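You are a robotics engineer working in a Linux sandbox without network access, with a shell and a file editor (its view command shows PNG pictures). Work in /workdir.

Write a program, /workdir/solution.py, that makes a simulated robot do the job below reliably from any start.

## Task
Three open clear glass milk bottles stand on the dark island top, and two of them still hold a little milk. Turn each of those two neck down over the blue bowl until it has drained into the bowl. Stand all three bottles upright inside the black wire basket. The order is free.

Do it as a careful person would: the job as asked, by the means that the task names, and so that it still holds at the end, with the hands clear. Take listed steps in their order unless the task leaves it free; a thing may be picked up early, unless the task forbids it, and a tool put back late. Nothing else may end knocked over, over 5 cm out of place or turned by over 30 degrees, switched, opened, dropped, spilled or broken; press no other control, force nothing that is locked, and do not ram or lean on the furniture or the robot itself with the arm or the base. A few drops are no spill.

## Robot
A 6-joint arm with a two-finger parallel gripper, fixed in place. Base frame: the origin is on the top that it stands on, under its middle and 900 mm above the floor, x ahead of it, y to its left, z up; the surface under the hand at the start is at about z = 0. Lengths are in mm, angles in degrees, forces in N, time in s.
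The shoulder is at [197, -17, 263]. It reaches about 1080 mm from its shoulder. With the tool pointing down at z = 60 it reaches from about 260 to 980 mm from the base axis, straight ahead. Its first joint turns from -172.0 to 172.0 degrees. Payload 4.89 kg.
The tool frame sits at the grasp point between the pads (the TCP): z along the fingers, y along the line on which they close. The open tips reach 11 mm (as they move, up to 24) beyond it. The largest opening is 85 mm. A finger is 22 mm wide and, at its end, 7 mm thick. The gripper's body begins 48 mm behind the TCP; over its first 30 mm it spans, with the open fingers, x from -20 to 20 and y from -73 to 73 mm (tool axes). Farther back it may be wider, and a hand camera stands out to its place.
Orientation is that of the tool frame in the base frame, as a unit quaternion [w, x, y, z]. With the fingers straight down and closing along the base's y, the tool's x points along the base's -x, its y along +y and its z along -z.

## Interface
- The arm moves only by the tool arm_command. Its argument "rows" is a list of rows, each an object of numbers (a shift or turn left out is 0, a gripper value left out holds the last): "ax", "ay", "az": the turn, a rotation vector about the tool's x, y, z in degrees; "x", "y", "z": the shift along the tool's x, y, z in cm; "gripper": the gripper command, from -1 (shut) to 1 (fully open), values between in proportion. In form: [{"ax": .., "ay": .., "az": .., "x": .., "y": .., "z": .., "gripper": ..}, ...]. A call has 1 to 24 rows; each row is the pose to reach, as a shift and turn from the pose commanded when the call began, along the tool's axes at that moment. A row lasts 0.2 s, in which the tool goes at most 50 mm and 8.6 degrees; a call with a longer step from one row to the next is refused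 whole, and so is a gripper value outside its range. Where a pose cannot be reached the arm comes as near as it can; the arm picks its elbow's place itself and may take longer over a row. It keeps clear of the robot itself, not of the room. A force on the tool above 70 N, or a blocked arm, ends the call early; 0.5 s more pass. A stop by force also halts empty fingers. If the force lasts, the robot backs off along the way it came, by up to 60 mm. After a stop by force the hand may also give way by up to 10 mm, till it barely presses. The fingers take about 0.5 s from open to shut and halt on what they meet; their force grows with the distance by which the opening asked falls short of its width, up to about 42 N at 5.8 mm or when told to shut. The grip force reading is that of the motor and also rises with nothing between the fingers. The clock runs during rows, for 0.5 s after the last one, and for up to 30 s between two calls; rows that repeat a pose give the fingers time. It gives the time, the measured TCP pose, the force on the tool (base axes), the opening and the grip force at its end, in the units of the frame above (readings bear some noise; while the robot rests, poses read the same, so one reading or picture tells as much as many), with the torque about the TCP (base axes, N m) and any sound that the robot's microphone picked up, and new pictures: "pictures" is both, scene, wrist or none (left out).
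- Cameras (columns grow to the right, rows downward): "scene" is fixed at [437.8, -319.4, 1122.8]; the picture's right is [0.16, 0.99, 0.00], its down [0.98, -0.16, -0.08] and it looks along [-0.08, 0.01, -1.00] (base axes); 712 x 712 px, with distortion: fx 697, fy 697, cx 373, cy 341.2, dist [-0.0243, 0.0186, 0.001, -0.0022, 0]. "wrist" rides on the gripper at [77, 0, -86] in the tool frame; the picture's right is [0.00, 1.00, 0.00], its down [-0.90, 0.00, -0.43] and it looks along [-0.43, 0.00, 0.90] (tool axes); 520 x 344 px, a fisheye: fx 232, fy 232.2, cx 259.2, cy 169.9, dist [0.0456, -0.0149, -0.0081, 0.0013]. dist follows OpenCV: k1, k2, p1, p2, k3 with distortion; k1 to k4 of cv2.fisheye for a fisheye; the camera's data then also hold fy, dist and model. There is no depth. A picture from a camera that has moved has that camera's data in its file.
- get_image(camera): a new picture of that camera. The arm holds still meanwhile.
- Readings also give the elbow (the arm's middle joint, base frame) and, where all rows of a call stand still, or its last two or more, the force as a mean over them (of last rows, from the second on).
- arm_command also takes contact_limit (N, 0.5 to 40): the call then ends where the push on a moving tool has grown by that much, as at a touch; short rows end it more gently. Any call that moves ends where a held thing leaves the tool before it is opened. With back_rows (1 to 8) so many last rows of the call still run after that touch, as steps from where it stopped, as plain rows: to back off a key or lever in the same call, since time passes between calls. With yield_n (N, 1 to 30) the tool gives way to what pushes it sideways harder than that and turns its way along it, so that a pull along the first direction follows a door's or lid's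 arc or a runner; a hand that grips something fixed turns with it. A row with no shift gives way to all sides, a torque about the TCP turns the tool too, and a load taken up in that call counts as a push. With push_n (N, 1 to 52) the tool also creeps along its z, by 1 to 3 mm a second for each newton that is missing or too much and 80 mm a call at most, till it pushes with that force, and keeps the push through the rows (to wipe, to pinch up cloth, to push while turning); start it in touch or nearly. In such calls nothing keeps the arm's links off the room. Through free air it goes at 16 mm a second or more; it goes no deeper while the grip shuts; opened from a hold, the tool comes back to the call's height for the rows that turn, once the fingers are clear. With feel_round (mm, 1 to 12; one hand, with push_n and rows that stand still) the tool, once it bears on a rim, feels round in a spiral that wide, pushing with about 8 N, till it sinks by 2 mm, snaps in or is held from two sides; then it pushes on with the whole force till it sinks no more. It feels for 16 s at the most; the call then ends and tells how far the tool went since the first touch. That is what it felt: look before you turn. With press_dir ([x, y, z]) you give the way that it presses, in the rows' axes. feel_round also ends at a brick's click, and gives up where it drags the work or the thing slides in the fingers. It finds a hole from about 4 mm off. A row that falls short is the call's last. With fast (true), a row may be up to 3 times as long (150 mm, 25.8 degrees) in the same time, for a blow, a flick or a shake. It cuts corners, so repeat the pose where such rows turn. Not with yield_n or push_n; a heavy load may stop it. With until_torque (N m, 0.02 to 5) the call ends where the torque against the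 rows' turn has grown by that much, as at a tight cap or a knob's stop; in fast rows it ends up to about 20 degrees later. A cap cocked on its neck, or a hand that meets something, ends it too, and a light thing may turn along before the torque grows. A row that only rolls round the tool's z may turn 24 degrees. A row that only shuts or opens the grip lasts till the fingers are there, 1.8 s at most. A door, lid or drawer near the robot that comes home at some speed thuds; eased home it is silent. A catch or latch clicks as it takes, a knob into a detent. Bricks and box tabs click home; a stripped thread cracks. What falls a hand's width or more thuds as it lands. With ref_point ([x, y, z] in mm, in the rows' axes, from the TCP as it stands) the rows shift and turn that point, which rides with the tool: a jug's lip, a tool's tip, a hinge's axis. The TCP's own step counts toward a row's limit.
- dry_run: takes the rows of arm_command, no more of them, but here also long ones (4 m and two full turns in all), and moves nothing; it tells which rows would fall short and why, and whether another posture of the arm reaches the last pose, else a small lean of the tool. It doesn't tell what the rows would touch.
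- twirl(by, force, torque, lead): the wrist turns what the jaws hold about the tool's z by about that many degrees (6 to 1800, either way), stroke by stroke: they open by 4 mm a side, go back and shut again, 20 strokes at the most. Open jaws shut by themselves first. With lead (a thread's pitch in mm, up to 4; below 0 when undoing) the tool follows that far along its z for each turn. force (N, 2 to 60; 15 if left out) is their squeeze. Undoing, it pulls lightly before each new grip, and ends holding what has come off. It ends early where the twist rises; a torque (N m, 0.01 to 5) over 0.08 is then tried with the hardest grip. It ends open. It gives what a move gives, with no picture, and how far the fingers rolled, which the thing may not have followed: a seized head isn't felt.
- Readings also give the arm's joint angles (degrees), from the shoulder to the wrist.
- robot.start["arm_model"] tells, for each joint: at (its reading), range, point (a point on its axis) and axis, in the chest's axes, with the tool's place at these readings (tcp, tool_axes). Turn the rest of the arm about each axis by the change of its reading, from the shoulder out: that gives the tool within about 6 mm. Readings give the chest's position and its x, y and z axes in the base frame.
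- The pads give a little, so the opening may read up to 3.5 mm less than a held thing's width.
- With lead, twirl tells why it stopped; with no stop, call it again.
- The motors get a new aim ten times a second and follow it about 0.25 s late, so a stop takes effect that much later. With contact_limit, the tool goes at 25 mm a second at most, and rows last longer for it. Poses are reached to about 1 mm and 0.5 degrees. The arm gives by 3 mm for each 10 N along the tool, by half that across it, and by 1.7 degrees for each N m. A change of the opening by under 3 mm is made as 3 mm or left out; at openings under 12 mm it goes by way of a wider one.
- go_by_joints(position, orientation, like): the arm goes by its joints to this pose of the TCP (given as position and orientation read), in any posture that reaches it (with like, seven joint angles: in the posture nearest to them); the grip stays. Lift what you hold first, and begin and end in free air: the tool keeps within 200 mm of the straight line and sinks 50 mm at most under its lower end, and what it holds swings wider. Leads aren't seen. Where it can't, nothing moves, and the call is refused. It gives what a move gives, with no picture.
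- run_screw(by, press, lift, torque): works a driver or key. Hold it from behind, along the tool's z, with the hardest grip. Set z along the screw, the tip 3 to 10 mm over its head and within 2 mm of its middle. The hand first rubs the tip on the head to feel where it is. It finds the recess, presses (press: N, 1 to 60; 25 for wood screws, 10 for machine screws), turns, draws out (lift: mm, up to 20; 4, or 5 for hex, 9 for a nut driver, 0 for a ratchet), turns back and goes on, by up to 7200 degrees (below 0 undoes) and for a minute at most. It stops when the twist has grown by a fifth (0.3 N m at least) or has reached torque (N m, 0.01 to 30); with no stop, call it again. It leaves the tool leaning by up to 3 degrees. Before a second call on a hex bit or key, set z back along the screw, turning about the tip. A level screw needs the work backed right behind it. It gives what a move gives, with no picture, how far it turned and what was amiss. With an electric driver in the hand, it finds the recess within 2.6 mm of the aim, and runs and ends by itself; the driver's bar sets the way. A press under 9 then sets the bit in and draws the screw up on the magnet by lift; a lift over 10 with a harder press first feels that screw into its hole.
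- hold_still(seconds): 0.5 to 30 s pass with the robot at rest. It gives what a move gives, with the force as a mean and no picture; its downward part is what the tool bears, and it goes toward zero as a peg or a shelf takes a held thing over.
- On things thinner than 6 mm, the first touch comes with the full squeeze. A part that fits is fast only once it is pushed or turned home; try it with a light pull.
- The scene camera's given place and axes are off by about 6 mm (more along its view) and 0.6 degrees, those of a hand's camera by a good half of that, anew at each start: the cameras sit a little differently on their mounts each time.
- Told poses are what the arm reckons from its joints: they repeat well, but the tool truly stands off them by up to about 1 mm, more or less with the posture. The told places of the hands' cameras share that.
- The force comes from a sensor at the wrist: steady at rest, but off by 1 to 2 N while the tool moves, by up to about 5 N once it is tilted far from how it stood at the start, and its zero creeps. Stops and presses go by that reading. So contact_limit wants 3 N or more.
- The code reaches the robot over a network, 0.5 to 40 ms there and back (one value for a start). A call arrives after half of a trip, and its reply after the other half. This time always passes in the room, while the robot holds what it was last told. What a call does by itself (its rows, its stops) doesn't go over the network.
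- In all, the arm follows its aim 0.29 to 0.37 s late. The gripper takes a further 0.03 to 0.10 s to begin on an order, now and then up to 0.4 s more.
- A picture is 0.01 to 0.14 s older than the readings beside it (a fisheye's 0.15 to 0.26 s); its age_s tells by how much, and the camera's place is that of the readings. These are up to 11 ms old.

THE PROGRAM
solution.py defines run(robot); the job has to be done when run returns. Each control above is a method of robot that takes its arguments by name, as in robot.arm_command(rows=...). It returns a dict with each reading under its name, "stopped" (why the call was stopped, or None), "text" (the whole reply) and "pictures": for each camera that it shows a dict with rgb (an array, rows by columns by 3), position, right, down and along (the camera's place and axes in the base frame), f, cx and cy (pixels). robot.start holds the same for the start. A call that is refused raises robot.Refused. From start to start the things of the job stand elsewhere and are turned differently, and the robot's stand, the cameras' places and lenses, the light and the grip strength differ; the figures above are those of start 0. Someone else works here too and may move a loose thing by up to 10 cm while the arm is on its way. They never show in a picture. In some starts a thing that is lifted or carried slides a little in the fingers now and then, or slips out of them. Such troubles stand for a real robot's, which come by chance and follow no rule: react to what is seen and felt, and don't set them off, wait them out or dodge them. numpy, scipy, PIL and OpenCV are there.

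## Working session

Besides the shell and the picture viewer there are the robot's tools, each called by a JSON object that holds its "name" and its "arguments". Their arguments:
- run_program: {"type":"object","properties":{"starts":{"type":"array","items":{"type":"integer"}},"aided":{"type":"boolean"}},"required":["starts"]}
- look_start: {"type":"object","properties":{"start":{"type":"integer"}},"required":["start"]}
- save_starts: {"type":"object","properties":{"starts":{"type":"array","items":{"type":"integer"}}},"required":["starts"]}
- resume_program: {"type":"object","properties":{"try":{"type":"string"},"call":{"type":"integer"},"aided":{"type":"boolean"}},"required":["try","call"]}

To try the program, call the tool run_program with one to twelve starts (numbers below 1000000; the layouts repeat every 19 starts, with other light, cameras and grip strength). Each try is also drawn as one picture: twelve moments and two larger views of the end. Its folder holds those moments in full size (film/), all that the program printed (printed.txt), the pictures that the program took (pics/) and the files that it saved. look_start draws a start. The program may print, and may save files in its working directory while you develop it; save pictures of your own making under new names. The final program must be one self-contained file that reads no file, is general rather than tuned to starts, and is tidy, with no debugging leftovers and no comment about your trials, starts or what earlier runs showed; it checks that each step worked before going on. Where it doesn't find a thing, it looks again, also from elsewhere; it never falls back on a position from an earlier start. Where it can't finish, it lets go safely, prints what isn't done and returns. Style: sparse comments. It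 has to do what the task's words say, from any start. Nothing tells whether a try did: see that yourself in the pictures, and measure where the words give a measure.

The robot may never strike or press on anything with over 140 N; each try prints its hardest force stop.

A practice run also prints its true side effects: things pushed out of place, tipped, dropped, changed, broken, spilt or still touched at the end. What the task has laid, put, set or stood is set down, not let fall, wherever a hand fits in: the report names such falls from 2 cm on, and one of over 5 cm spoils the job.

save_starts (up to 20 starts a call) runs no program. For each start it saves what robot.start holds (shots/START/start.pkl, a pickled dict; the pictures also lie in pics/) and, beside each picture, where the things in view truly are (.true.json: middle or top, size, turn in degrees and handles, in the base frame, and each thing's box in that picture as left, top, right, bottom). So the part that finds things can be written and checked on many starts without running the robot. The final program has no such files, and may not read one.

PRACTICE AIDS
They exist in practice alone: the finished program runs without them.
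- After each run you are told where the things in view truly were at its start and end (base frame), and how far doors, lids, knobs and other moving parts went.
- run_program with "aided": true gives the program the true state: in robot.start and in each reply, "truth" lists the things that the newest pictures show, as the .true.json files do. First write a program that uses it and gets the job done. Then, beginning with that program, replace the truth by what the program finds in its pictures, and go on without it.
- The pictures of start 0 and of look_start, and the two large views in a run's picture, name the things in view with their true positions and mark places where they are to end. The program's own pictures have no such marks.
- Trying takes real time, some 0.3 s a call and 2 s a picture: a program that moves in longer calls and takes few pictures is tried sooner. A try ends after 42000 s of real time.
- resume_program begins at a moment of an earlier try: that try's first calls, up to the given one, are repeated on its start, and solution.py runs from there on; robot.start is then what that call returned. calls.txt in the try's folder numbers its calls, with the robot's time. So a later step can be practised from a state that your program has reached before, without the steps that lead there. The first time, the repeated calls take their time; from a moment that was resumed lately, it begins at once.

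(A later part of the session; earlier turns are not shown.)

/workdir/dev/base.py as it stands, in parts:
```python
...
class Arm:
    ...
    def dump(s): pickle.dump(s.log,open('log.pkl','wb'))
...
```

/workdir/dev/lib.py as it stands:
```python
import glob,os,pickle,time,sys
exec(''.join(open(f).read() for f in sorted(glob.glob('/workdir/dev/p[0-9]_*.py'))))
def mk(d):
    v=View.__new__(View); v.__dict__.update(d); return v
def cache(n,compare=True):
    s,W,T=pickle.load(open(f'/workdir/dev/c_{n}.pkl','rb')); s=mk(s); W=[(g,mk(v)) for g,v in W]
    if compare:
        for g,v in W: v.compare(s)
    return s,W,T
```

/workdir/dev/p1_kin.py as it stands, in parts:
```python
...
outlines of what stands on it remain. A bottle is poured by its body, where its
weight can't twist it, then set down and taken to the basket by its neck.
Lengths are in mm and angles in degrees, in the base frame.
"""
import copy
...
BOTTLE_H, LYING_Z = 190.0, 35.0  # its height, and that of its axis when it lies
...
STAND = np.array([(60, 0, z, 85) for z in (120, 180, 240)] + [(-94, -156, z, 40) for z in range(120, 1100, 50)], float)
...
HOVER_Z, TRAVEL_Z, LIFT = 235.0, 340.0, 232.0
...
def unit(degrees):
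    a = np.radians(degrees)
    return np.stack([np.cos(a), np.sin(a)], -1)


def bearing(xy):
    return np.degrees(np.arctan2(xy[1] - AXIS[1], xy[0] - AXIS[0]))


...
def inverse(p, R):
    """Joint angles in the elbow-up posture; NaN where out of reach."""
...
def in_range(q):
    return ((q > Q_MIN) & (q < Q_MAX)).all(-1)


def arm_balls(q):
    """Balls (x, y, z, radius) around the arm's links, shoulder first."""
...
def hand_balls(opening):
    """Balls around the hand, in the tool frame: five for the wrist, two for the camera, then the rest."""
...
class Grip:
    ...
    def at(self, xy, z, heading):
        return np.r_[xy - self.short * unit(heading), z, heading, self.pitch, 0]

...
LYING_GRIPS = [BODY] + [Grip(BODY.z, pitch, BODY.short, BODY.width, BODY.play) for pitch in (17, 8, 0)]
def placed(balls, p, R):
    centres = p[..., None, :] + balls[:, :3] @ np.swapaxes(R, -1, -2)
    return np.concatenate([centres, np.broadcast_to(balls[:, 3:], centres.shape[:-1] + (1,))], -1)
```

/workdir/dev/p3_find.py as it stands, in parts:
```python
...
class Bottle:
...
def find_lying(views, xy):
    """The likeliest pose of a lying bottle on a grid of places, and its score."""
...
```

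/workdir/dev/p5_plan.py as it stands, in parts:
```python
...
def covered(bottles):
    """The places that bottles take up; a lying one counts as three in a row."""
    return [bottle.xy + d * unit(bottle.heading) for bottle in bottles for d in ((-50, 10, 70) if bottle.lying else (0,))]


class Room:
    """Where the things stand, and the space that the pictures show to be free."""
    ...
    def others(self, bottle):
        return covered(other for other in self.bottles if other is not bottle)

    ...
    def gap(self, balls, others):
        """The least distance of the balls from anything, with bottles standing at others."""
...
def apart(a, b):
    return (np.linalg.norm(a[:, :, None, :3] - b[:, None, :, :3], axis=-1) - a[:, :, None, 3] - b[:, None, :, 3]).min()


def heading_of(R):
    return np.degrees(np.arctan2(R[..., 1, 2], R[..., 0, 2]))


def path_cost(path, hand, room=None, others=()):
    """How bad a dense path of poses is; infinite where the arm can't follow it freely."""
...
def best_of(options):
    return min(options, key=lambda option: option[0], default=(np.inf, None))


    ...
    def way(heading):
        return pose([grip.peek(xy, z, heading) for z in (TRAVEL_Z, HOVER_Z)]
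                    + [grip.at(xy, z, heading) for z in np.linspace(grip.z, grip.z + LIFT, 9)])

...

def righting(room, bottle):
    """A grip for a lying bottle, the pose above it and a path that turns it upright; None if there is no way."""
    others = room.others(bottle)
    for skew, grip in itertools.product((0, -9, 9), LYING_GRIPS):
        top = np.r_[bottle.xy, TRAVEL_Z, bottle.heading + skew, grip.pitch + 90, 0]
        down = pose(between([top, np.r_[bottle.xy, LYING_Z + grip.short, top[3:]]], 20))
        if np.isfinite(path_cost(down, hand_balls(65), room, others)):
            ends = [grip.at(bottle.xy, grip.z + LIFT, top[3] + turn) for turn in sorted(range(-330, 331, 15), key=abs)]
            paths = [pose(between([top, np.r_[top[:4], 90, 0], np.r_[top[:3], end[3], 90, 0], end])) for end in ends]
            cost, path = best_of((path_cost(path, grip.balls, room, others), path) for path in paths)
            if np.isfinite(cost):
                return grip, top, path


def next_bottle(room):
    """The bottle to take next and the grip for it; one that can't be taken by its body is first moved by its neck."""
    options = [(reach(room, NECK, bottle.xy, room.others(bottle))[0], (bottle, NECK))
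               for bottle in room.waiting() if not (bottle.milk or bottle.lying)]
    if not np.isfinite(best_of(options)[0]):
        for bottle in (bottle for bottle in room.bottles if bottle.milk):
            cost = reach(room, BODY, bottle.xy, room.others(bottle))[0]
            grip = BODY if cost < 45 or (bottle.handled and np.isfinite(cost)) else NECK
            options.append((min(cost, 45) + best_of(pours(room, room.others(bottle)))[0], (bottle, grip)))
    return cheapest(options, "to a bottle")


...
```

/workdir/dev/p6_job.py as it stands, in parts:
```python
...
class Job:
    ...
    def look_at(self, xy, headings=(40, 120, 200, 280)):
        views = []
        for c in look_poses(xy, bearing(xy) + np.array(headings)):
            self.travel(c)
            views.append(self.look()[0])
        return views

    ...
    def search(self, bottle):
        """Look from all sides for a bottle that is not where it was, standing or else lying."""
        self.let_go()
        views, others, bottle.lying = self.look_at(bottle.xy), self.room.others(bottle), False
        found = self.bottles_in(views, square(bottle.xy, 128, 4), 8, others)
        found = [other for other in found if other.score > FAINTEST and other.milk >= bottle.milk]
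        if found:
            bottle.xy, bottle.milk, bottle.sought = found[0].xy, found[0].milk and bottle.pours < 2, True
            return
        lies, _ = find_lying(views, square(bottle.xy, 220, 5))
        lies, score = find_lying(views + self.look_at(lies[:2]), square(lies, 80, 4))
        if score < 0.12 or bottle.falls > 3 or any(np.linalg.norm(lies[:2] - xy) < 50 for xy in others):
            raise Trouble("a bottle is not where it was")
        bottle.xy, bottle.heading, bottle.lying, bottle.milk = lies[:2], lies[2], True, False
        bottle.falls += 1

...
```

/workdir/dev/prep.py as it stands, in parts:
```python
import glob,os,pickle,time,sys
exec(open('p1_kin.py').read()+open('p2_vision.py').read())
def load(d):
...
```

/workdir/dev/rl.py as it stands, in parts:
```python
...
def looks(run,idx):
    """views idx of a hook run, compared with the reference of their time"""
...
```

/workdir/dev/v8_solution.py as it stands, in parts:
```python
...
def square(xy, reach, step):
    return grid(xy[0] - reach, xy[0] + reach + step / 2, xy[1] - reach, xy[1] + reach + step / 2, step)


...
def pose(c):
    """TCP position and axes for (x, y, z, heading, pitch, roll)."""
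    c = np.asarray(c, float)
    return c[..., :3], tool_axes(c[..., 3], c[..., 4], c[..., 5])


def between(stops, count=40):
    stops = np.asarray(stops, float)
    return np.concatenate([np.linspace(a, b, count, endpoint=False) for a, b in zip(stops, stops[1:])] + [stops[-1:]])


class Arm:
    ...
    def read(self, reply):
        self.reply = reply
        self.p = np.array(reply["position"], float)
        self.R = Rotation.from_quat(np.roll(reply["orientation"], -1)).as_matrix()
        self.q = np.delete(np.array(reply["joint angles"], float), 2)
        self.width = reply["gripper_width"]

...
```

{"name": "run_program", "arguments": {"starts": [0,1,5,6,8,11], "aided": true}}

```text
start 0: the program ran to its end; ended at 1636 s after 508 calls; force stops 0; side effects: milk bottle tipped; picture: runs/024_start0/film.png
truly, at the start (base frame, mm): capped milk bottle middle [383.0, -194.0, 95.0], turned -90.0 degrees; soup bowl middle [390.0, -35.0, 30.0], turned 106.0 degrees; wire basket top [325.0, -610.0, 4.0], turned -180.0 degrees; capped milk bottle middle [470.0, -300.0, 95.0], turned -180.0 degrees; capped milk bottle middle [541.0, -160.0, 95.0], turned 82.0 degrees; dish cloth middle [248.0, -372.0, 1.0], its own corners [[350.0, -260.0, 3.0], [142.0, -269.0, 1.0], [150.0, -478.0, 1.0], [358.0, -469.0, 2.0]], 100% lying open; wire basket middle [325.0, -610.0, 52.0], turned -180.0 degrees
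truly, at the end (base frame, mm): capped milk bottle middle [260.0, -626.0, 100.0], turned -105.0 degrees; soup bowl middle [390.0, -35.0, 30.0], turned 106.0 degrees; wire basket top [325.0, -610.0, 4.0], turned -180.0 degrees; capped milk bottle middle [390.0, -627.0, 100.0], turned 67.0 degrees; capped milk bottle middle [439.0, -228.0, 34.0], turned 132.0 degrees; preserve jar middle [540.0, -450.0, 46.0], turned -110.0 degrees; wire basket middle [325.0, -610.0, 52.0], turned -180.0 degrees; breakfast cup middle [643.0, -424.0, 33.0], turned -165.0 degrees; dish cloth middle [248.0, -373.0, 1.0], its own corners [[350.0, -261.0, 2.0], [143.0, -269.0, 1.0], [150.0, -478.0, 1.0], [357.0, -470.0, 2.0]], 100% lying open; breakfast cup middle [634.0, -294.0, 33.0], turned 160.0 degrees; pepper mill top middle [381.0, -850.0, 118.0], turned to -0.0 degrees (shut 0.0, open 360.0); spoon stand middle [511.0, -840.0, 135.0], turned -180.0 degrees; teaspoon middle [566.0, -750.0, 3.0], turned -160.0 degrees
truly, parts that move: pepper mill top turns from 0 (shut) to 360 (open) degrees: -0 at the start, -0 to -0 on the way, -0 at the end
Looking afresh: a bottle is not where it was.
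Looking afresh: a bottle was not found.
Looking afresh: a bottle found no footing.
While letting go: a bottle found no footing.
Looking afresh: not all three bottles are seen in the basket.
Looking afresh: not all three bottles are seen in the basket.
Looking afresh: not all three bottles are seen in the basket.
Not done: 1 of the bottles are not in the basket, 0 hold milk and 1 were not found.

start 1: the program ran to its end; ended at 1222 s after 385 calls; force stops 0; side effects: milk bottle tipped; milk bottle was dropped, not set down; capped milk bottle was let fall 5 cm into its place; picture: runs/024_start1/film.png
truly, at the start (base frame, mm): capped milk bottle middle [270.0, 184.0, 95.0], turned 141.0 degrees; soup bowl middle [205.0, 347.0, 30.0], turned -135.0 degrees; wire basket top [575.0, -248.0, 4.0], turned -141.0 degrees; capped milk bottle middle [498.0, 139.0, 95.0], turned 42.0 degrees; capped milk bottle middle [454.0, 274.0, 95.0], turned 48.0 degrees; jar lid middle [452.0, 481.0, 99.0], turned -135.0 degrees; batter bowl middle [290.0, 559.0, 46.0], turned -135.0 degrees; egg middle [64.0, 393.0, 36.0], turned -131.0 degrees; milk jug middle [97.0, 208.0, 60.0], turned -55.0 degrees; egg middle [30.0, 354.0, 36.0], turned -131.0 degrees; empty jar middle [452.0, 481.0, 52.0], turned -135.0 degrees; egg middle [25.0, 428.0, 36.0], turned -131.0 degrees; egg middle [-9.0, 388.0, 36.0], turned -131.0 degrees; small egg rack middle [11.0, 371.0, 18.0], turned -131.0 degrees
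truly, at the end (base frame, mm): capped milk bottle middle [634.0, -227.0, 100.0], turned 17.0 degrees; soup bowl middle [205.0, 347.0, 30.0], turned -135.0 degrees; wire basket top [575.0, -248.0, 4.0], turned -141.0 degrees; capped milk bottle middle [531.0, -298.0, 100.0], turned -8.0 degrees; capped milk bottle middle [387.0, 165.0, 34.0], turned -37.0 degrees
truly, parts that move: pepper mill top turns from 0 (shut) to 360 (open) degrees: -0 at the start, -0 to -0 on the way, -0 at the end
Looking afresh: a bottle found no footing.
While letting go: a bottle found no footing.
Looking afresh: there is no free way to a bottle.
Looking afresh: there is no free way to a bottle.
Looking afresh: there is no free way to a bottle.
Looking afresh: there is no free way to a bottle.
Looking afresh: there is no free way to a bottle.
Not done: 1 of the bottles are not in the basket, 0 hold milk and 0 were not found.

start 5: the program ran to its end; ended at 947 s after 317 calls; force stops 0; side effects: none; picture: runs/024_start5/film.png
truly, at the start (base frame, mm): capped milk bottle middle [400.0, -200.0, 95.0], turned -180.0 degrees; soup bowl middle [381.0, -30.0, 30.0], turned 4.0 degrees; wire basket top [237.0, -668.0, 4.0], turned -178.0 degrees; capped milk bottle middle [470.0, -350.0, 95.0], turned -180.0 degrees; capped milk bottle middle [513.0, -123.0, 95.0], turned 9.0 degrees; preserve jar middle [540.0, -500.0, 46.0], turned -110.0 degrees; dish cloth middle [248.0, -422.0, 1.0], its own corners [[350.0, -310.0, 3.0], [142.0, -319.0, 1.0], [150.0, -528.0, 1.0], [358.0, -519.0, 2.0]], 100% lying open
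truly, at the end (base frame, mm): capped milk bottle middle [172.0, -685.0, 100.0], turned 20.0 degrees; soup bowl middle [381.0, -30.0, 30.0], turned 4.0 degrees; wire basket top [237.0, -668.0, 4.0], turned -178.0 degrees; capped milk bottle middle [237.0, -631.0, 100.0], turned -93.0 degrees; capped milk bottle middle [301.0, -678.0, 100.0], turned 25.0 degrees; pepper mill top middle [381.0, -900.0, 118.0], turned to -0.0 degrees (shut 0.0, open 360.0); wire basket middle [237.0, -668.0, 52.0], turned -178.0 degrees; salt shaker lid middle [331.0, -945.0, 130.0], turned -180.0 degrees; spoon stand middle [511.0, -890.0, 135.0], turned -180.0 degrees; salt jar lid middle [281.0, -910.0, 99.0], turned 155.0 degrees; preserve jar middle [540.0, -500.0, 46.0], turned -110.0 degrees; pepper mill middle [381.0, -900.0, 50.0], turned -180.0 degrees; teaspoon middle [566.0, -800.0, 3.0], turned -160.0 degrees; salt jar middle [281.0, -910.0, 52.0], turned 155.0 degrees; salt shaker middle [331.0, -945.0, 55.0], turned -180.0 degrees; dish cloth middle [248.0, -422.0, 1.0], its own corners [[350.0, -310.0, 3.0], [142.0, -319.0, 1.0], [150.0, -528.0, 1.0], [358.0, -519.0, 2.0]], 100% lying open
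truly, parts that move: pepper mill top turns from 0 (shut) to 360 (open) degrees: -0 at the start, -0 to -0 on the way, -0 at the end
Looking afresh: a bottle found no footing.
While letting go: a bottle found no footing.

start 6: the program ran to its end; ended at 1174 s after 379 calls; force stops 0; side effects: none; picture: runs/024_start6/film.png
truly, at the start (base frame, mm): capped milk bottle middle [400.0, -100.0, 95.0], turned -180.0 degrees; soup bowl middle [390.0, 100.0, 30.0], turned -180.0 degrees; wire basket top [325.0, -560.0, 4.0], turned -180.0 degrees; capped milk bottle middle [470.0, -250.0, 95.0], turned -180.0 degrees; capped milk bottle middle [494.0, -31.0, 95.0], turned -100.0 degrees; jar lid middle [660.0, 20.0, 99.0], turned -180.0 degrees; empty jar middle [660.0, 20.0, 52.0], turned -180.0 degrees; breakfast cup middle [634.0, -244.0, 33.0], turned 160.0 degrees; preserve jar middle [540.0, -400.0, 46.0], turned -110.0 degrees; breakfast cup middle [643.0, -374.0, 33.0], turned -165.0 degrees; batter bowl middle [600.0, 190.0, 46.0], turned -180.0 degrees
truly, at the end (base frame, mm): capped milk bottle middle [263.0, -575.0, 100.0], turned 75.0 degrees; soup bowl middle [390.0, 100.0, 30.0], turned -180.0 degrees; wire basket top [325.0, -560.0, 4.0], turned -180.0 degrees; capped milk bottle middle [326.0, -522.0, 100.0], turned -153.0 degrees; capped milk bottle middle [392.0, -573.0, 100.0], turned 114.0 degrees; preserve jar middle [540.0, -400.0, 46.0], turned -110.0 degrees; wire basket middle [325.0, -560.0, 52.0], turned -180.0 degrees; breakfast cup middle [643.0, -374.0, 33.0], turned -165.0 degrees; dish cloth middle [248.0, -323.0, 1.0], its own corners [[350.0, -210.0, 2.0], [142.0, -219.0, 1.0], [150.0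, -428.0, 1.0], [358.0, -419.0, 2.0]], 100% lying open; breakfast cup middle [634.0, -244.0, 33.0], turned 160.0 degrees; pepper mill top middle [381.0, -800.0, 118.0], turned to -0.0 degrees (shut 0.0, open 360.0); teaspoon middle [566.0, -700.0, 3.0], turned -160.0 degrees; spoon stand middle [511.0, -790.0, 135.0], turned -180.0 degrees
truly, parts that move: pepper mill top turns from 0 (shut) to 360 (open) degrees: -0 at the start, -0 to -0 on the way, -0 at the end
Looking afresh: a bottle found no footing.
While letting go: a bottle found no footing.

start 8: the program ran to its end; ended at 1633 s after 536 calls; force stops 0; side effects: milk bottle tipped; picture: runs/024_start8/film.png
truly, at the start (base frame, mm): capped milk bottle middle [558.0, -136.0, 95.0], turned 97.0 degrees; soup bowl middle [390.0, 50.0, 30.0], turned -180.0 degrees; wire basket top [447.0, -659.0, 4.0], turned -177.0 degrees; capped milk bottle middle [403.0, -385.0, 95.0], turned -3.0 degrees; capped milk bottle middle [527.0, -39.0, 95.0], turned 0.0 degrees; dish cloth middle [248.0, -372.0, 1.0], its own corners [[350.0, -260.0, 3.0], [142.0, -269.0, 1.0], [150.0, -478.0, 1.0], [358.0, -469.0, 2.0]], 100% lying open
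truly, at the end (base frame, mm): capped milk bottle middle [222.0, -279.0, 35.0], turned 132.0 degrees; soup bowl middle [390.0, 50.0, 30.0], turned 180.0 degrees; wire basket top [447.0, -659.0, 4.0], turned -177.0 degrees; capped milk bottle middle [381.0, -675.0, 100.0], turned -65.0 degrees; capped milk bottle middle [517.0, -670.0, 100.0], turned 31.0 degrees; preserve jar middle [540.0, -450.0, 46.0], turned -110.0 degrees; wire basket middle [447.0, -659.0, 52.0], turned -177.0 degrees; breakfast cup middle [643.0, -424.0, 33.0], turned -165.0 degrees; breakfast cup middle [634.0, -294.0, 33.0], turned 160.0 degrees; pepper mill top middle [381.0, -850.0, 118.0], turned to -0.0 degrees (shut 0.0, open 360.0); dish cloth middle [243.0, -373.0, 1.0], its own corners [[338.0, -255.0, 2.0], [132.0, -276.0, 1.0], [152.0, -484.0, 1.0], [358.0, -463.0, 2.0]], 100% lying open; spoon stand middle [511.0, -840.0, 135.0], turned -180.0 degrees; teaspoon middle [566.0, -750.0, 3.0], turned -160.0 degrees
truly, parts that move: pepper mill top turns from 0 (shut) to 360 (open) degrees: -0 at the start, -0 to -0 on the way, -0 at the end
Looking afresh: a bottle found no footing.
While letting go: a bottle found no footing.
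Looking afresh: a bottle is not where it was.
Looking afresh: not all three bottles are seen in the basket.
Looking afresh: not all three bottles are seen in the basket.
Looking afresh: not all three bottles are seen in the basket.
Looking afresh: not all three bottles are seen in the basket.
Not done: 1 of the bottles are not in the basket, 0 hold milk and 1 were not found.

start 11: the program ran to its end; ended at 910 s after 305 calls; force stops 0; side effects: none; picture: runs/024_start11/film.png
truly, at the start (base frame, mm): capped milk bottle middle [375.0, -85.0, 95.0], turned -89.0 degrees; soup bowl middle [390.0, 50.0, 30.0], turned -180.0 degrees; wire basket top [325.0, -610.0, 4.0], turned -180.0 degrees; capped milk bottle middle [421.0, -340.0, 95.0], turned 2.0 degrees; capped milk bottle middle [581.0, -136.0, 95.0], turned -5.0 degrees; batter bowl middle [600.0, 140.0, 46.0], turned -180.0 degrees; jar lid middle [660.0, -30.0, 99.0], turned -180.0 degrees; empty jar middle [660.0, -30.0, 52.0], turned -180.0 degrees; egg middle [324.0, 183.0, 36.0], turned -176.0 degrees; egg middle [320.0, 235.0, 36.0], turned -176.0 degrees
truly, at the end (base frame, mm): capped milk bottle middle [260.0, -625.0, 100.0], turned -64.0 degrees; soup bowl middle [390.0, 50.0, 30.0], turned 180.0 degrees; wire basket top [325.0, -610.0, 4.0], turned -180.0 degrees; capped milk bottle middle [324.0, -574.0, 100.0], turned 62.0 degrees; capped milk bottle middle [393.0, -623.0, 100.0], turned -28.0 degrees; preserve jar middle [540.0, -450.0, 46.0], turned -110.0 degrees; wire basket middle [325.0, -610.0, 52.0], turned -180.0 degrees; breakfast cup middle [643.0, -424.0, 33.0], turned -165.0 degrees; dish cloth middle [248.0, -372.0, 1.0], its own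 corners [[350.0, -260.0, 3.0], [142.0, -269.0, 1.0], [150.0, -478.0, 1.0], [358.0, -469.0, 2.0]], 100% lying open; breakfast cup middle [634.0, -294.0, 33.0], turned 160.0 degrees; pepper mill top middle [381.0, -850.0, 118.0], turned to -0.0 degrees (shut 0.0, open 360.0); teaspoon middle [566.0, -750.0, 3.0], turned -160.0 degrees; spoon stand middle [511.0, -840.0, 135.0], turned -180.0 degrees
truly, parts that move: pepper mill top turns from 0 (shut) to 360 (open) degrees: -0 at the start, -0 to -0 on the way, -0 at the end
Looking afresh: a bottle found no footing.
While letting go: a bottle found no footing.
```

```bash
cd /workdir/dev; cp v8_solution.py ../solution.py; cd ../runs; for s in 0 1 8; do echo "=== $s"; grep -n "TOPPLE\|lying\|righting\|stand_up\|TROUBLE\|search\|SLIP" 024_start$s/notes.txt | cut -c1-220 | head -40; done
```

```text
=== 0
9:13 111 TOPPLE 214.857 38
12:14 126 > search [ 540.5 -160. ] False
14:18 150 lying 4 [ 446.5 -221.   224. ] 0.076 ('along/side', -2.9523154662118474, -0.5447806242667241, {'centre': [439.0, -229.0, 34.0], 'yaw': 133.0, 'tilt': 91})
15:22 200 lying 8 [ 447.5 -220.5  223.5] 0.044 ('along/side', -4.016696047001361, -0.3146682602075275, {'centre': [439.0, -229.0, 34.0], 'yaw': 133.0, 'tilt': 91})
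16:22 200 TROUBLE search a bottle is not where it was
17:22 200 TROUBLE pick a bottle is not where it was
24:36 322 TROUBLE survey a bottle was not found
52:65 636 TROUBLE set_aside a bottle found no footing
58:66 663 TROUBLE set_aside a bottle found no footing
71:85 837 TOPPLE 208.356 4
74:86 852 > search [ 472.5 -294. ] False
76:90 875 lying 4 [ 357.5 -361.   203. ] 0.435 ('along/side', -2.307720621755271, 0.029926306838315132, {'centre': [348.0, -365.0, 35.0], 'yaw': 113.0, 'tilt': 90})
77:94 921 lying 8 [ 357.  -361.   203.5] 0.409 ('along/side', -1.8485369451670755, -0.07949867721327417, {'centre': [348.0, -365.0, 35.0], 'yaw': 113.0, 'tilt': 90})
78:94 935 righting (26, array([ 357. , -361. ,  340. ,  203.5,  116. ,    0. ]), 173.5)
79:94 935 > stand_up
126:130 1311 TROUBLE verify not all three bottles are seen in the basket
136:149 1476 TROUBLE verify not all three bottles are seen in the basket
146:166 1626 TROUBLE verify not all three bottles are seen in the basket
=== 1
9:13 110 TOPPLE 246.115 4
12:14 125 > search [454. 275.] False
14:18 149 lying 4 [393.  173.  234.5] 0.219 ('along/side', -1.9971418811161807, 0.23906946445040145, {'centre': [387.0, 165.0, 34.0], 'yaw': -37.0, 'tilt': 91})
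15:22 199 lying 8 [392.5 172.  235. ] 0.244 ('along/side', -0.8887347099536974, 0.49030118913212273, {'centre': [387.0, 165.0, 34.0], 'yaw': -37.0, 'tilt': 91})
16:22 214 righting None
24:24 261 righting None
37:33 370 TROUBLE set_aside a bottle found no footing
43:34 398 TROUBLE set_aside a bottle found no footing
51:47 507 righting None
56:49 544 TOPPLE 246.375 15
57:49 553 righting None
60:50 564 > search [334.5 328.5] False
62:54 592 righting None
71:60 656 righting None
83:69 771 righting None
94:77 832 righting None
100:89 912 righting None
106:101 1009 righting None
112:113 1106 righting None
118:125 1202 righting None
=== 8
9:13 109 TOPPLE 202.151 2
12:14 123 > search [527.5 -39. ] False
14:18 147 lying 4 [424.5 -98.  194. ] 0.162 ('along/side', -3.8841665389729405, -0.12878537943182378, {'centre': [413.0, -101.0, 34.0], 'yaw': -77.0, 'tilt': 91})
15:22 195 lying 8 [423.5 -98.5 193. ] 0.211 ('along/side', -2.7932633161046447, -0.07393909135250042, {'centre': [413.0, -101.0, 34.0], 'yaw': -77.0, 'tilt': 91})
16:22 210 righting (8, array([423.5, -98.5, 340. , 193. ,  98. ,   0. ]), -167.00000000000003)
17:22 210 > stand_up
24:24 273 > search [423.5 -98.5] False
28:28 315 SLIPPED [442.7 -77.  265.6] clock: 314.7 position: [442.7, -77.0, 265.6] orientation: [-0.123, 0.334, 0.934, 0.045] ft_force: [-0.5, -0.2, -0.1] mean force: [-0.29, -0.21, -0.14] moment: [0.04, -0.05, -0.07] gr
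65:52 570 TROUBLE set_aside a bottle found no footing
71:53 593 TROUBLE set_aside a bottle found no footing
83:68 735 TOPPLE 228.319 1
86:69 749 > search [ 336.  -186.5] False
88:73 770 lying 4 [ 321. -344.  270.] 0.129 ('along/side', -32.999999999999986, -82.00000000000001, {'centre': [403.0, -385.0, 95.0], 'yaw': -3.0, 'tilt': 0})
89:77 820 lying 8 [ 322.  -338.   265.5] 0.025 ('along/side', -32.49992793150158, -84.43788153159205, {'centre': [403.0, -385.0, 95.0], 'yaw': -3.0, 'tilt': 0})
90:77 820 TROUBLE search a bottle is not where it was
91:77 820 TROUBLE pick a bottle is not where it was
122:112 1136 TROUBLE verify not all three bottles are seen in the basket
132:130 1280 TROUBLE verify not all three bottles are seen in the basket
142:152 1461 TROUBLE verify not all three bottles are seen in the basket
152:172 1624 TROUBLE verify not all three bottles are seen in the basket
```

```bash
cd /workdir/dev; cat > t70.py <<'E'
from rl import *
xy=np.array([392.5,172.]); h=235
for grip in LYING_GRIPS:
    for skew in (-20,-9,0,9,20):
        top=np.r_[xy,TRAVEL_Z,h+skew,grip.pitch+90,0]
        down=pose(between([top,np.r_[xy,LYING_Z+grip.short,top[3:]]],20)); q=inverse(*down)
        print(grip.pitch,skew,q[0],q[-1],in_range(q).all(),np.isfinite(path_cost(pose([top]),hand_balls(65))) )
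E
python3 t70.py; cat t63.py
```

```text
26 -20 [ -5.5 -34.6 137.9 123.6  73.5 -37.5] [ -5.5  39.3 159.9 219.6  73.5 -37.5] False True
26 -9 [ -8.8 -34.  136.5 118.2  69.  -51.8] [ -8.8  35.9 159.5 211.1  69.  -51.8] False True
26 0 [-10.7 -32.8 134.9 113.5  66.5 -63.3] [-10.7  32.4 158.6 202.4  66.5 -63.3] False True
26 9 [-11.9 -31.  133.  108.8  64.8 -74.4] [-11.9  29.  157.1 192.9  64.8 -74.4] False True
26 20 [-12.5 -28.2 130.3 103.3  64.  -87.3] [-12.5  25.5 154.5 181.3  64.  -87.3] False True
17 -20 [ -0.5 -29.  131.9 116.9  80.2 -34.3] [ -0.5  28.2 155.4 197.6  80.2 -34.3] False True
17 -9 [ -2.6 -28.6 131.  113.9  77.3 -47.4] [ -2.6  26.7 155.  193.1  77.3 -47.4] False True
17 0 [ -4.  -27.9 130.1 111.1  75.5 -57.8] [ -4.   25.4 154.3 188.6  75.5 -57.8] False True
17 9 [ -5.  -26.8 128.9 108.3  74.2 -68.1] [ -5.   24.  153.3 183.6  74.2 -68.1] False True
17 20 [ -5.6 -25.2 127.1 104.8  73.2 -80.2] [ -5.6  22.5 151.6 177.   73.2 -80.2] True True
8 -20 [  3.5 -23.3 125.9 109.4  85.8 -31.3] [  3.5  22.6 149.9 179.3  85.8 -31.3] True True
8 -9 [  2.5 -23.1 125.5 108.2  84.5 -43.2] [  2.5  22.1 149.7 177.7  84.5 -43.2] True True
8 0 [  1.9 -22.8 125.1 107.1  83.6 -52.8] [  1.9  21.8 149.4 176.   83.6 -52.8] True True
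8 9 [  1.4 -22.4 124.6 105.9  82.9 -62.4] [  1.4  21.4 148.9 174.   82.9 -62.4] True True
8 20 [  1.  -21.7 123.8 104.3  82.3 -73.9] [  1.   21.  148.1 171.3  82.3 -73.9] True True
0 -20 [  6.4 -18.3 120.7 102.4  90.  -28.6] [  6.4  20.8 144.6 165.4  90.  -28.6] True False
0 -9 [  6.4 -18.3 120.7 102.4  90.  -39.6] [  6.4  20.8 144.6 165.4  90.  -39.6] True False
0 0 [  6.4 -18.3 120.7 102.4  90.  -48.6] [  6.4  20.8 144.6 165.4  90.  -48.6] True False
0 9 [  6.4 -18.3 120.7 102.4  90.  -57.6] [  6.4  20.8 144.6 165.4  90.  -57.6] True False
0 20 [  6.4 -18.3 120.7 102.4  90.  -68.6] [  6.4  20.8 144.6 165.4  90.  -68.6] True False
from rl import *
rng=np.random.default_rng(0); from collections import Counter; cnt=Counter(); used=Counter(); tm=[]
for n in range(19,38):
    room,T=room_of(n); B=list(room.bottles)
    for k in range(8):
        b=B[k%3]; room.bottles=B; oth=room.others(b); home=b.xy
        for _ in range(100):
            d=rng.uniform(0,360); xy=b.xy+rng.uniform(100,150)*unit(d); yaw=d+rng.uniform(-25,25)
            z=np.arange(20,185,20.); balls=np.c_[xy+np.outer(z-87,unit(yaw)),35+0*z,PROFILE(z)-8]
            if room.gap(balls,oth)>0 and true_gap(balls,T)>0: break
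        else: cnt['nolie']+=1; continue
        b.xy,b.heading,b.lying=xy,yaw,True; t=time.time()
        way=righting(room,b); tm.append(time.time()-t); res='now'
        if not way:
            try: next_bottle(room); res='later'
            except Trouble: res='blocked'
            room.bottles=[b]; way=righting(room,b)
        if way:
            g,top,path=way; oth=room.others(b); used[g.pitch,round(top[3]-yaw)]+=1
            try:
                p,R=path[0][-1],path[1][-1]; here=np.r_[p,heading_of(R),g.pitch,0]
                spot,h=free_spot(room,g,xy,oth)
                cheapest([(path_cost(pa,g.balls,room,oth),pa) for pa in carry_paths(here,g.at(spot,g.z+LIFT,h))],'carry')
                q0=inverse(*pose(look_poses(xy,bearing(xy)+np.array((40,120,200,280)))[-1]))
                cheapest([(path_cost((p[6:],R[6:]),OPEN_HAND),0) for p,R in travel_paths(q0,inverse(*pose(top)))],'travel')
            except Trouble as e: res+=str(e)[20:]+'!'
        else: res='never'
        cnt[res]+=1; b.xy,b.lying=home,False
print(cnt,used,max(tm))
```

```bash
cd /workdir/dev; cat > t71.py <<'E'
from rl import *
sc,V,L=looks('024_start1',range(107,119))
print([l['tag'] for l in L]); r=L[-1]['room']; print(r)
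B=[Bottle(np.array(x),m,1) for x,m,_ in r['bottles']]
b=min(B,key=lambda b:np.linalg.norm(b.xy-(392,172))); b.lying,b.heading=True,235.
room=Room(sc,V,B,r['bowl'],r['basket']); others=room.others(b)
for grip in LYING_GRIPS:
    for skew in (-9,0,9):
        top=np.r_[b.xy,TRAVEL_Z,b.heading+skew,grip.pitch+90,0]
        down=pose(between([top,np.r_[b.xy,LYING_Z+grip.short,top[3:]]],20)); q=inverse(*down); hand=placed(hand_balls(65),*down)
        arm=arm_balls(q)
        own=[apart(hand, arm[:, :19]), apart(hand[:, 7:], arm[:, 19:35]), apart(hand[:, 5:7], arm[:, 19:35]) + 16, apart(arm[:, 30:], arm[:, :12])]
        print(grip.pitch,skew,in_range(q).all(),path_cost(down,hand_balls(65),room,others),np.array(own),room.gap(hand,others).min(),room.gap(arm[:,19:],others).min())
pickle.dump((room.__dict__,),open('/tmp/room1.pkl','wb')) if 0 else None
E
python3 t71.py
```

```text
['look_over', 'look_over', 'look_over', 'look_over', 'look_over', 'look_over', 'look_over', 'look_over', 'look_over', 'look_over', 'look_over', 'look_over']
{'bowl': array([205.5, 348. ]), 'basket': array([ 575. , -248. ,   38.5]), 'bottles': [(array([392.5, 172. ]), False, False), (array([ 532.5, -299.9]), False, False), (array([ 634.4, -226.3]), False, False)]}
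26 -9 False inf [ 91.4 103.2 105.6  15.5] 18.012060165405273 56.77912902832031
26 0 False inf [107.8  99.8 111.5  22.7] 18.012060165405273 66.15046691894531
26 9 False inf [126.8  97.5 117.5  33.2] 18.012060165405273 77.82333374023438
17 -9 False inf [136.7 104.8 103.5  47.6] 17.436952590942383 88.57078552246094
17 0 False inf [145.1 101.3 108.6  52. ] 17.436952590942383 96.75204467773438
17 9 False inf [155.3  98.7 114.   58.6] 17.436952590942383 104.41500854492188
8 -9 True 30.986486223690108 [178.3 106.4 100.1  79.2] 17.097318649291992 117.65478515625
8 0 True 29.107873656435814 [181.5 102.9 103.6  80.9] 17.097318649291992 121.46978759765625
8 9 True 27.528583142921903 [185.4 100.  107.9  83.4] 17.097318649291992 125.78932189941406
0 -9 True inf [201.3 107.9  95.8 107. ] 17.0 142.7862548828125
0 0 True inf [209.4 104.4  98.1 107. ] 17.0 142.7862548828125
0 9 True inf [212.5 101.4 101.  107. ] 17.0 142.7862548828125
```

```bash
cd /workdir/dev; cat > t72.py <<'E'
from rl import *
for pitch in (98,94,91,90,89,85,75,60):
    path=pose([np.r_[392.5,172,340,235,pitch,0]]); q=inverse(*path)
    arm,hand=arm_balls(q),placed(hand_balls(65),*path); outer=np.concatenate([arm[:,19:],hand],1)
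    print(pitch,q,np.array([apart(hand, arm[:, :19]), apart(hand[:, 7:], arm[:, 19:35]), apart(hand[:, 5:7], arm[:, 19:35]) + 16,
              apart(outer, STAND[None]), apart(arm[:, 6:19], STAND[None, 3:]), apart(arm[:, 30:], arm[:, :12])]),(outer[...,2]-outer[...,3]).min(),path_cost(path,hand_balls(65)))
E
python3 t72.py
```

```text
98 [[  1.9 -22.8 125.1 107.1  83.6 -52.8]] [236.  102.9 103.6  72.7  30.8 200.8] 318.0973193125843 4.1754098030216085
94 [[  4.2 -20.6 122.9 104.9  86.9 -50.7]] [243.9 103.6 101.   66.3  24.5 209.5] 318.02435949740175 10.469841400036017
91 [[  5.9 -18.8 121.3 103.1  89.2 -49.1]] [248.3 104.2  99.1  64.   22.6 215. ] 318.00152304843607 inf
90 [[  6.4 -18.3 120.7 102.4  90.  -48.6]] [249.6 104.4  98.1  63.6  22.5 216.9] 318.0 inf
89 [[  6.9 -17.7 120.2 101.8  90.7 -48.1]] [251.  104.6  97.   63.6  22.6 218.7] 318.00152304843607 inf
85 [[  8.9 -15.4 118.   99.1  93.6 -46. ]] [256.1 105.3  93.1  65.4  25.8 226.1] 318.03805301908255 9.24981761485219
75 [[ 13.1  -9.5 112.6  91.8 100.  -40.9]] [264.  107.3  84.6  83.5  48.2 241.9] 318.34074173710934 0.0
60 [[ 18.   -0.6 104.9  79.5 107.5 -33.2]] [271.6 110.7  75.  133.1 103.1 259.3] 319.33974596215563 0.0
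```

```bash
cd /workdir/dev; python3 - <<'E'
def sub(f,a,b):
    s=open(f).read(); assert s.count(a)==1,(f,a,s.count(a)); open(f,'w').write(s.replace(a,b))
sub('p6_job.py','''        lies, _ = find_lying(views, square(bottle.xy, 220, 5))
        lies, score = find_lying(views + self.look_at(lies[:2]), square(lies, 80, 4))
        if score < 0.12 or bottle.falls > 3 or any(np.linalg.norm(lies[:2] - xy) < 50 for xy in others):
''','''        guess, _ = find_lying(views, square(bottle.xy, 220, 5))
        lies, score = find_lying(views + self.look_at(guess[:2]), square(guess, 80, 4))
        least = 0.03 if np.abs(lies - guess).max() < 3 else 0.12
        if score < least or bottle.falls > 3 or any(np.linalg.norm(lies[:2] - xy) < 50 for xy in others):
''')
s=open('p5_plan.py').read()
a=s[s.index('def righting'):s.index('def next_bottle')]
b='''def upright_paths(grip, top):
    """Ways to turn a bottle upright that is held level at top, on the spot or farther from the base."""
    for out, turn in itertools.product((0, 120), sorted(range(-330, 331, 15), key=abs)):
        xy, heading = top[:2] + out * unit(bearing(top)), top[3] + turn
        yield pose(between([top, np.r_[xy, top[2:4], 90, 0], np.r_[xy, top[2], heading, 90, 0],
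                            grip.at(xy, grip.z + LIFT, heading)]))


def righting(room, bottle):
    """A grip for a lying bottle, the pose above it and a path that turns it upright; None if there is no way."""
    others = room.others(bottle)
    for skew, grip in itertools.product((0, -9, 9), LYING_GRIPS):
        top = np.r_[bottle.xy, TRAVEL_Z, bottle.heading + skew, grip.pitch + 90, 0]
        down = pose(between([top, np.r_[bottle.xy, LYING_Z + grip.short, top[3:]]], 20))
        if np.isfinite(path_cost(down, hand_balls(65), room, others)):
            cost, path = best_of((path_cost(path, grip.balls, room, others), path) for path in upright_paths(grip, top))
            if np.isfinite(cost):
                return grip, top, path


'''
sub('p5_plan.py',a,b)
sub('p5_plan.py','''    return [bottle.xy + d * unit(bottle.heading) for bottle in bottles for d in ((-50, 10, 70) if bottle.lying else (0,))]
''','''    return [bottle.xy + d * unit(bottle.heading)
            for bottle in bottles for d in ((-50, 10, 70) if bottle.lying else (0,))]
''')
E
cat >> t71.py <<'E'
w=righting(room,b); print(w and (w[0].pitch,w[1],w[2][0][-1],heading_of(w[2][1][-1])))
E
(python3 t71.py | tail -1 > o1.txt &); timeout 575 python3 t63.py; cat o1.txt; awk 'length>120{print FILENAME": "FNR}' p*_*.py
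```

```text
Counter({'now': 117, 'never': 17, 'later': 16, 'nolie': 2}) Counter({(26, 0): 67, (17, 0): 22, (0, 0): 14, (8, 0): 13, (0, -9): 5, (17, 9): 3, (26, -9): 3, (26, 9): 2, (17, -9): 2, (8, -9): 1, (8, 9): 1}) 0.5222945213317871
(8, array([392.5, 172. , 340. , 235. ,  98. ,   0. ]), array([503.1, 226.8, 319. ]), 175.0)
```

```bash
cd /workdir/dev; python3 - <<'E'
def sub(f,a,b):
    s=open(f).read(); assert s.count(a)==1,(f,a,s.count(a)); open(f,'w').write(s.replace(a,b))
sub('p1_kin.py','''weight can't twist it, then set down and taken to the basket by its neck.
Lengths are in mm and angles in degrees, in the base frame.
''','''weight can't twist it, then set down and taken to the basket by its neck. One
that slides in the fingers is gripped anew, and one that falls over is stood up.
Lengths are in mm and angles in degrees, in the base frame.
''')
E
sh build.sh; mkdir -p v9; cp p*_*.py v9/; cp ../solution.py v9_solution.py; md5sum ../solution.py; wc -l ../solution.py; python3 -m pyflakes ../solution.py 2>&1 | head; python3 - <<'E'
import ast,re,collections
s=open('/workdir/solution.py').read(); t=ast.parse(s)
names=[n.name for n in ast.walk(t) if isinstance(n,(ast.FunctionDef,ast.ClassDef))]+[x.id for n in t.body if isinstance(n,ast.Assign) for g in n.targets for x in ast.walk(g) if isinstance(x,ast.Name)]
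print([n for n in names if len(re.findall(r'\b'+n+r'\b',s))<2], max(map(len,s.splitlines())))
E
diff v8_solution.py ../solution.py | grep -c '^[<>]'; diff v8_solution.py ../solution.py | sed -n '/def move\|class Job/,$p' | head -5; diff v8/p6_job.py p6_job.py
```

```text
04aa0010e5493b38a6a6a31329ee3bc3  ../solution.py
1423 ../solution.py
python3.13: No module named pyflakes
['run'] 120
161
24a25,26
>         if stopped:
>             self.arm.stay()
115c117
<         stood = []
---
>         known = []
118,119c120,121
<             stood = [bottle for bottle in self.room.bottles if self.room.in_basket(bottle.xy)]
<         bottles = stood + self.choose_bottles(views, [bottle.xy for bottle in stood])
---
>             known = [bottle for bottle in self.room.bottles if bottle.lying or self.room.in_basket(bottle.xy)]
>         bottles = known + self.choose_bottles(views, covered(known), 3 - len(known))
124,126c126,127
<     def choose_bottles(self, views, known):
<         """The bottles besides the known ones, after a closer look at doubtful places."""
<         wanted = 3 - len(known)
---
>     def choose_bottles(self, views, known, wanted):
>         """The bottles besides those at known places, after a closer look at doubtful ones."""
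138c139
<         """Look from all sides for a bottle that is not where it was."""
---
>         """Look from all sides for a bottle that is not where it was, standing or else lying."""
140c141,142
<         found = self.bottles_in(self.look_at(bottle.xy), square(bottle.xy, 128, 4), 8, self.room.others(bottle))
---
>         views, others, bottle.lying = self.look_at(bottle.xy), self.room.others(bottle), False
>         found = self.bottles_in(views, square(bottle.xy, 128, 4), 8, others)
142c144,150
<         if not found:
---
>         if found:
>             bottle.xy, bottle.milk, bottle.sought = found[0].xy, found[0].milk and bottle.pours < 2, True
>             return
>         guess, _ = find_lying(views, square(bottle.xy, 220, 5))
>         lies, score = find_lying(views + self.look_at(guess[:2]), square(guess, 80, 4))
>         least = 0.03 if np.abs(lies - guess).max() < 3 else 0.12
>         if score < least or bottle.falls > 3 or any(np.linalg.norm(lies[:2] - xy) < 50 for xy in others):
144c152,153
<         bottle.xy, bottle.milk, bottle.sought = found[0].xy, found[0].milk and bottle.pours < 2, True
---
>         bottle.xy, bottle.heading, bottle.lying, bottle.milk = lies[:2], lies[2], True, False
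>         bottle.falls += 1
201c210
<             slid = self.lift()
---
>             regrip = self.lift() and bottle.regrips < 5
204c213,215
<         if slid and bottle.regrips < 5:
---
>         except Trouble:
>             regrip = True
>         if regrip:
217a229,242
>     def stand_up(self, bottle, grip, top, upright):
>         """Take a lying bottle by its body, turn it upright and stand it on the top."""
>         self.travel(top)
>         self.move(self.plumb(HOVER_Z), step=25)
>         if self.lower(LYING_Z + grip.short) or not self.shut(grip):
>             return self.search(bottle)
>         self.held, self.grip, bottle.handled, bottle.lying = bottle, grip, True, False
>         try:
>             self.move(pose([top]), step=15)
>         except Slipped:
>             return self.search(bottle)
>         self.move(upright, step=25, turn=5)
>         self.set_aside()
> 
253c278
<             self.blocked.append(xy)
---
>             self.blocked = [xy]
258c283
<     def set_aside(self):
---
>     def set_aside(self, play=0):
260c285,286
<         xy, heading = free_spot(self.room, self.grip, self.held.xy, self.room.others(self.held) + self.blocked)
---
>         blocked, self.blocked = self.blocked, []
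>         xy, heading = free_spot(self.room, self.grip, self.held.xy, self.room.others(self.held) + blocked)
262c288
<         self.set_down(xy, 0, self.grip.play)
---
>         self.set_down(xy, 0, max(play, self.grip.play))
272a299,305
>     def take_next(self):
>         for bottle in self.room.bottles:
>             way = bottle.lying and righting(self.room, bottle)
>             if way:
>                 return self.stand_up(bottle, *way)
>         self.pick(*next_bottle(self.room))
> 
275c308
<             self.pick(*next_bottle(self.room))
---
>             self.take_next()
294,295c327,328
<         """Get the hand up and empty, with any bottle stood on the top."""
<         for _ in range(4):
---
>         """Get the hand up and empty; a bottle that keeps touching down early must be hanging low."""
>         for play in (0, 120, 120, 120):
301c334
<                     self.set_aside()
---
>                     self.set_aside(play)
```

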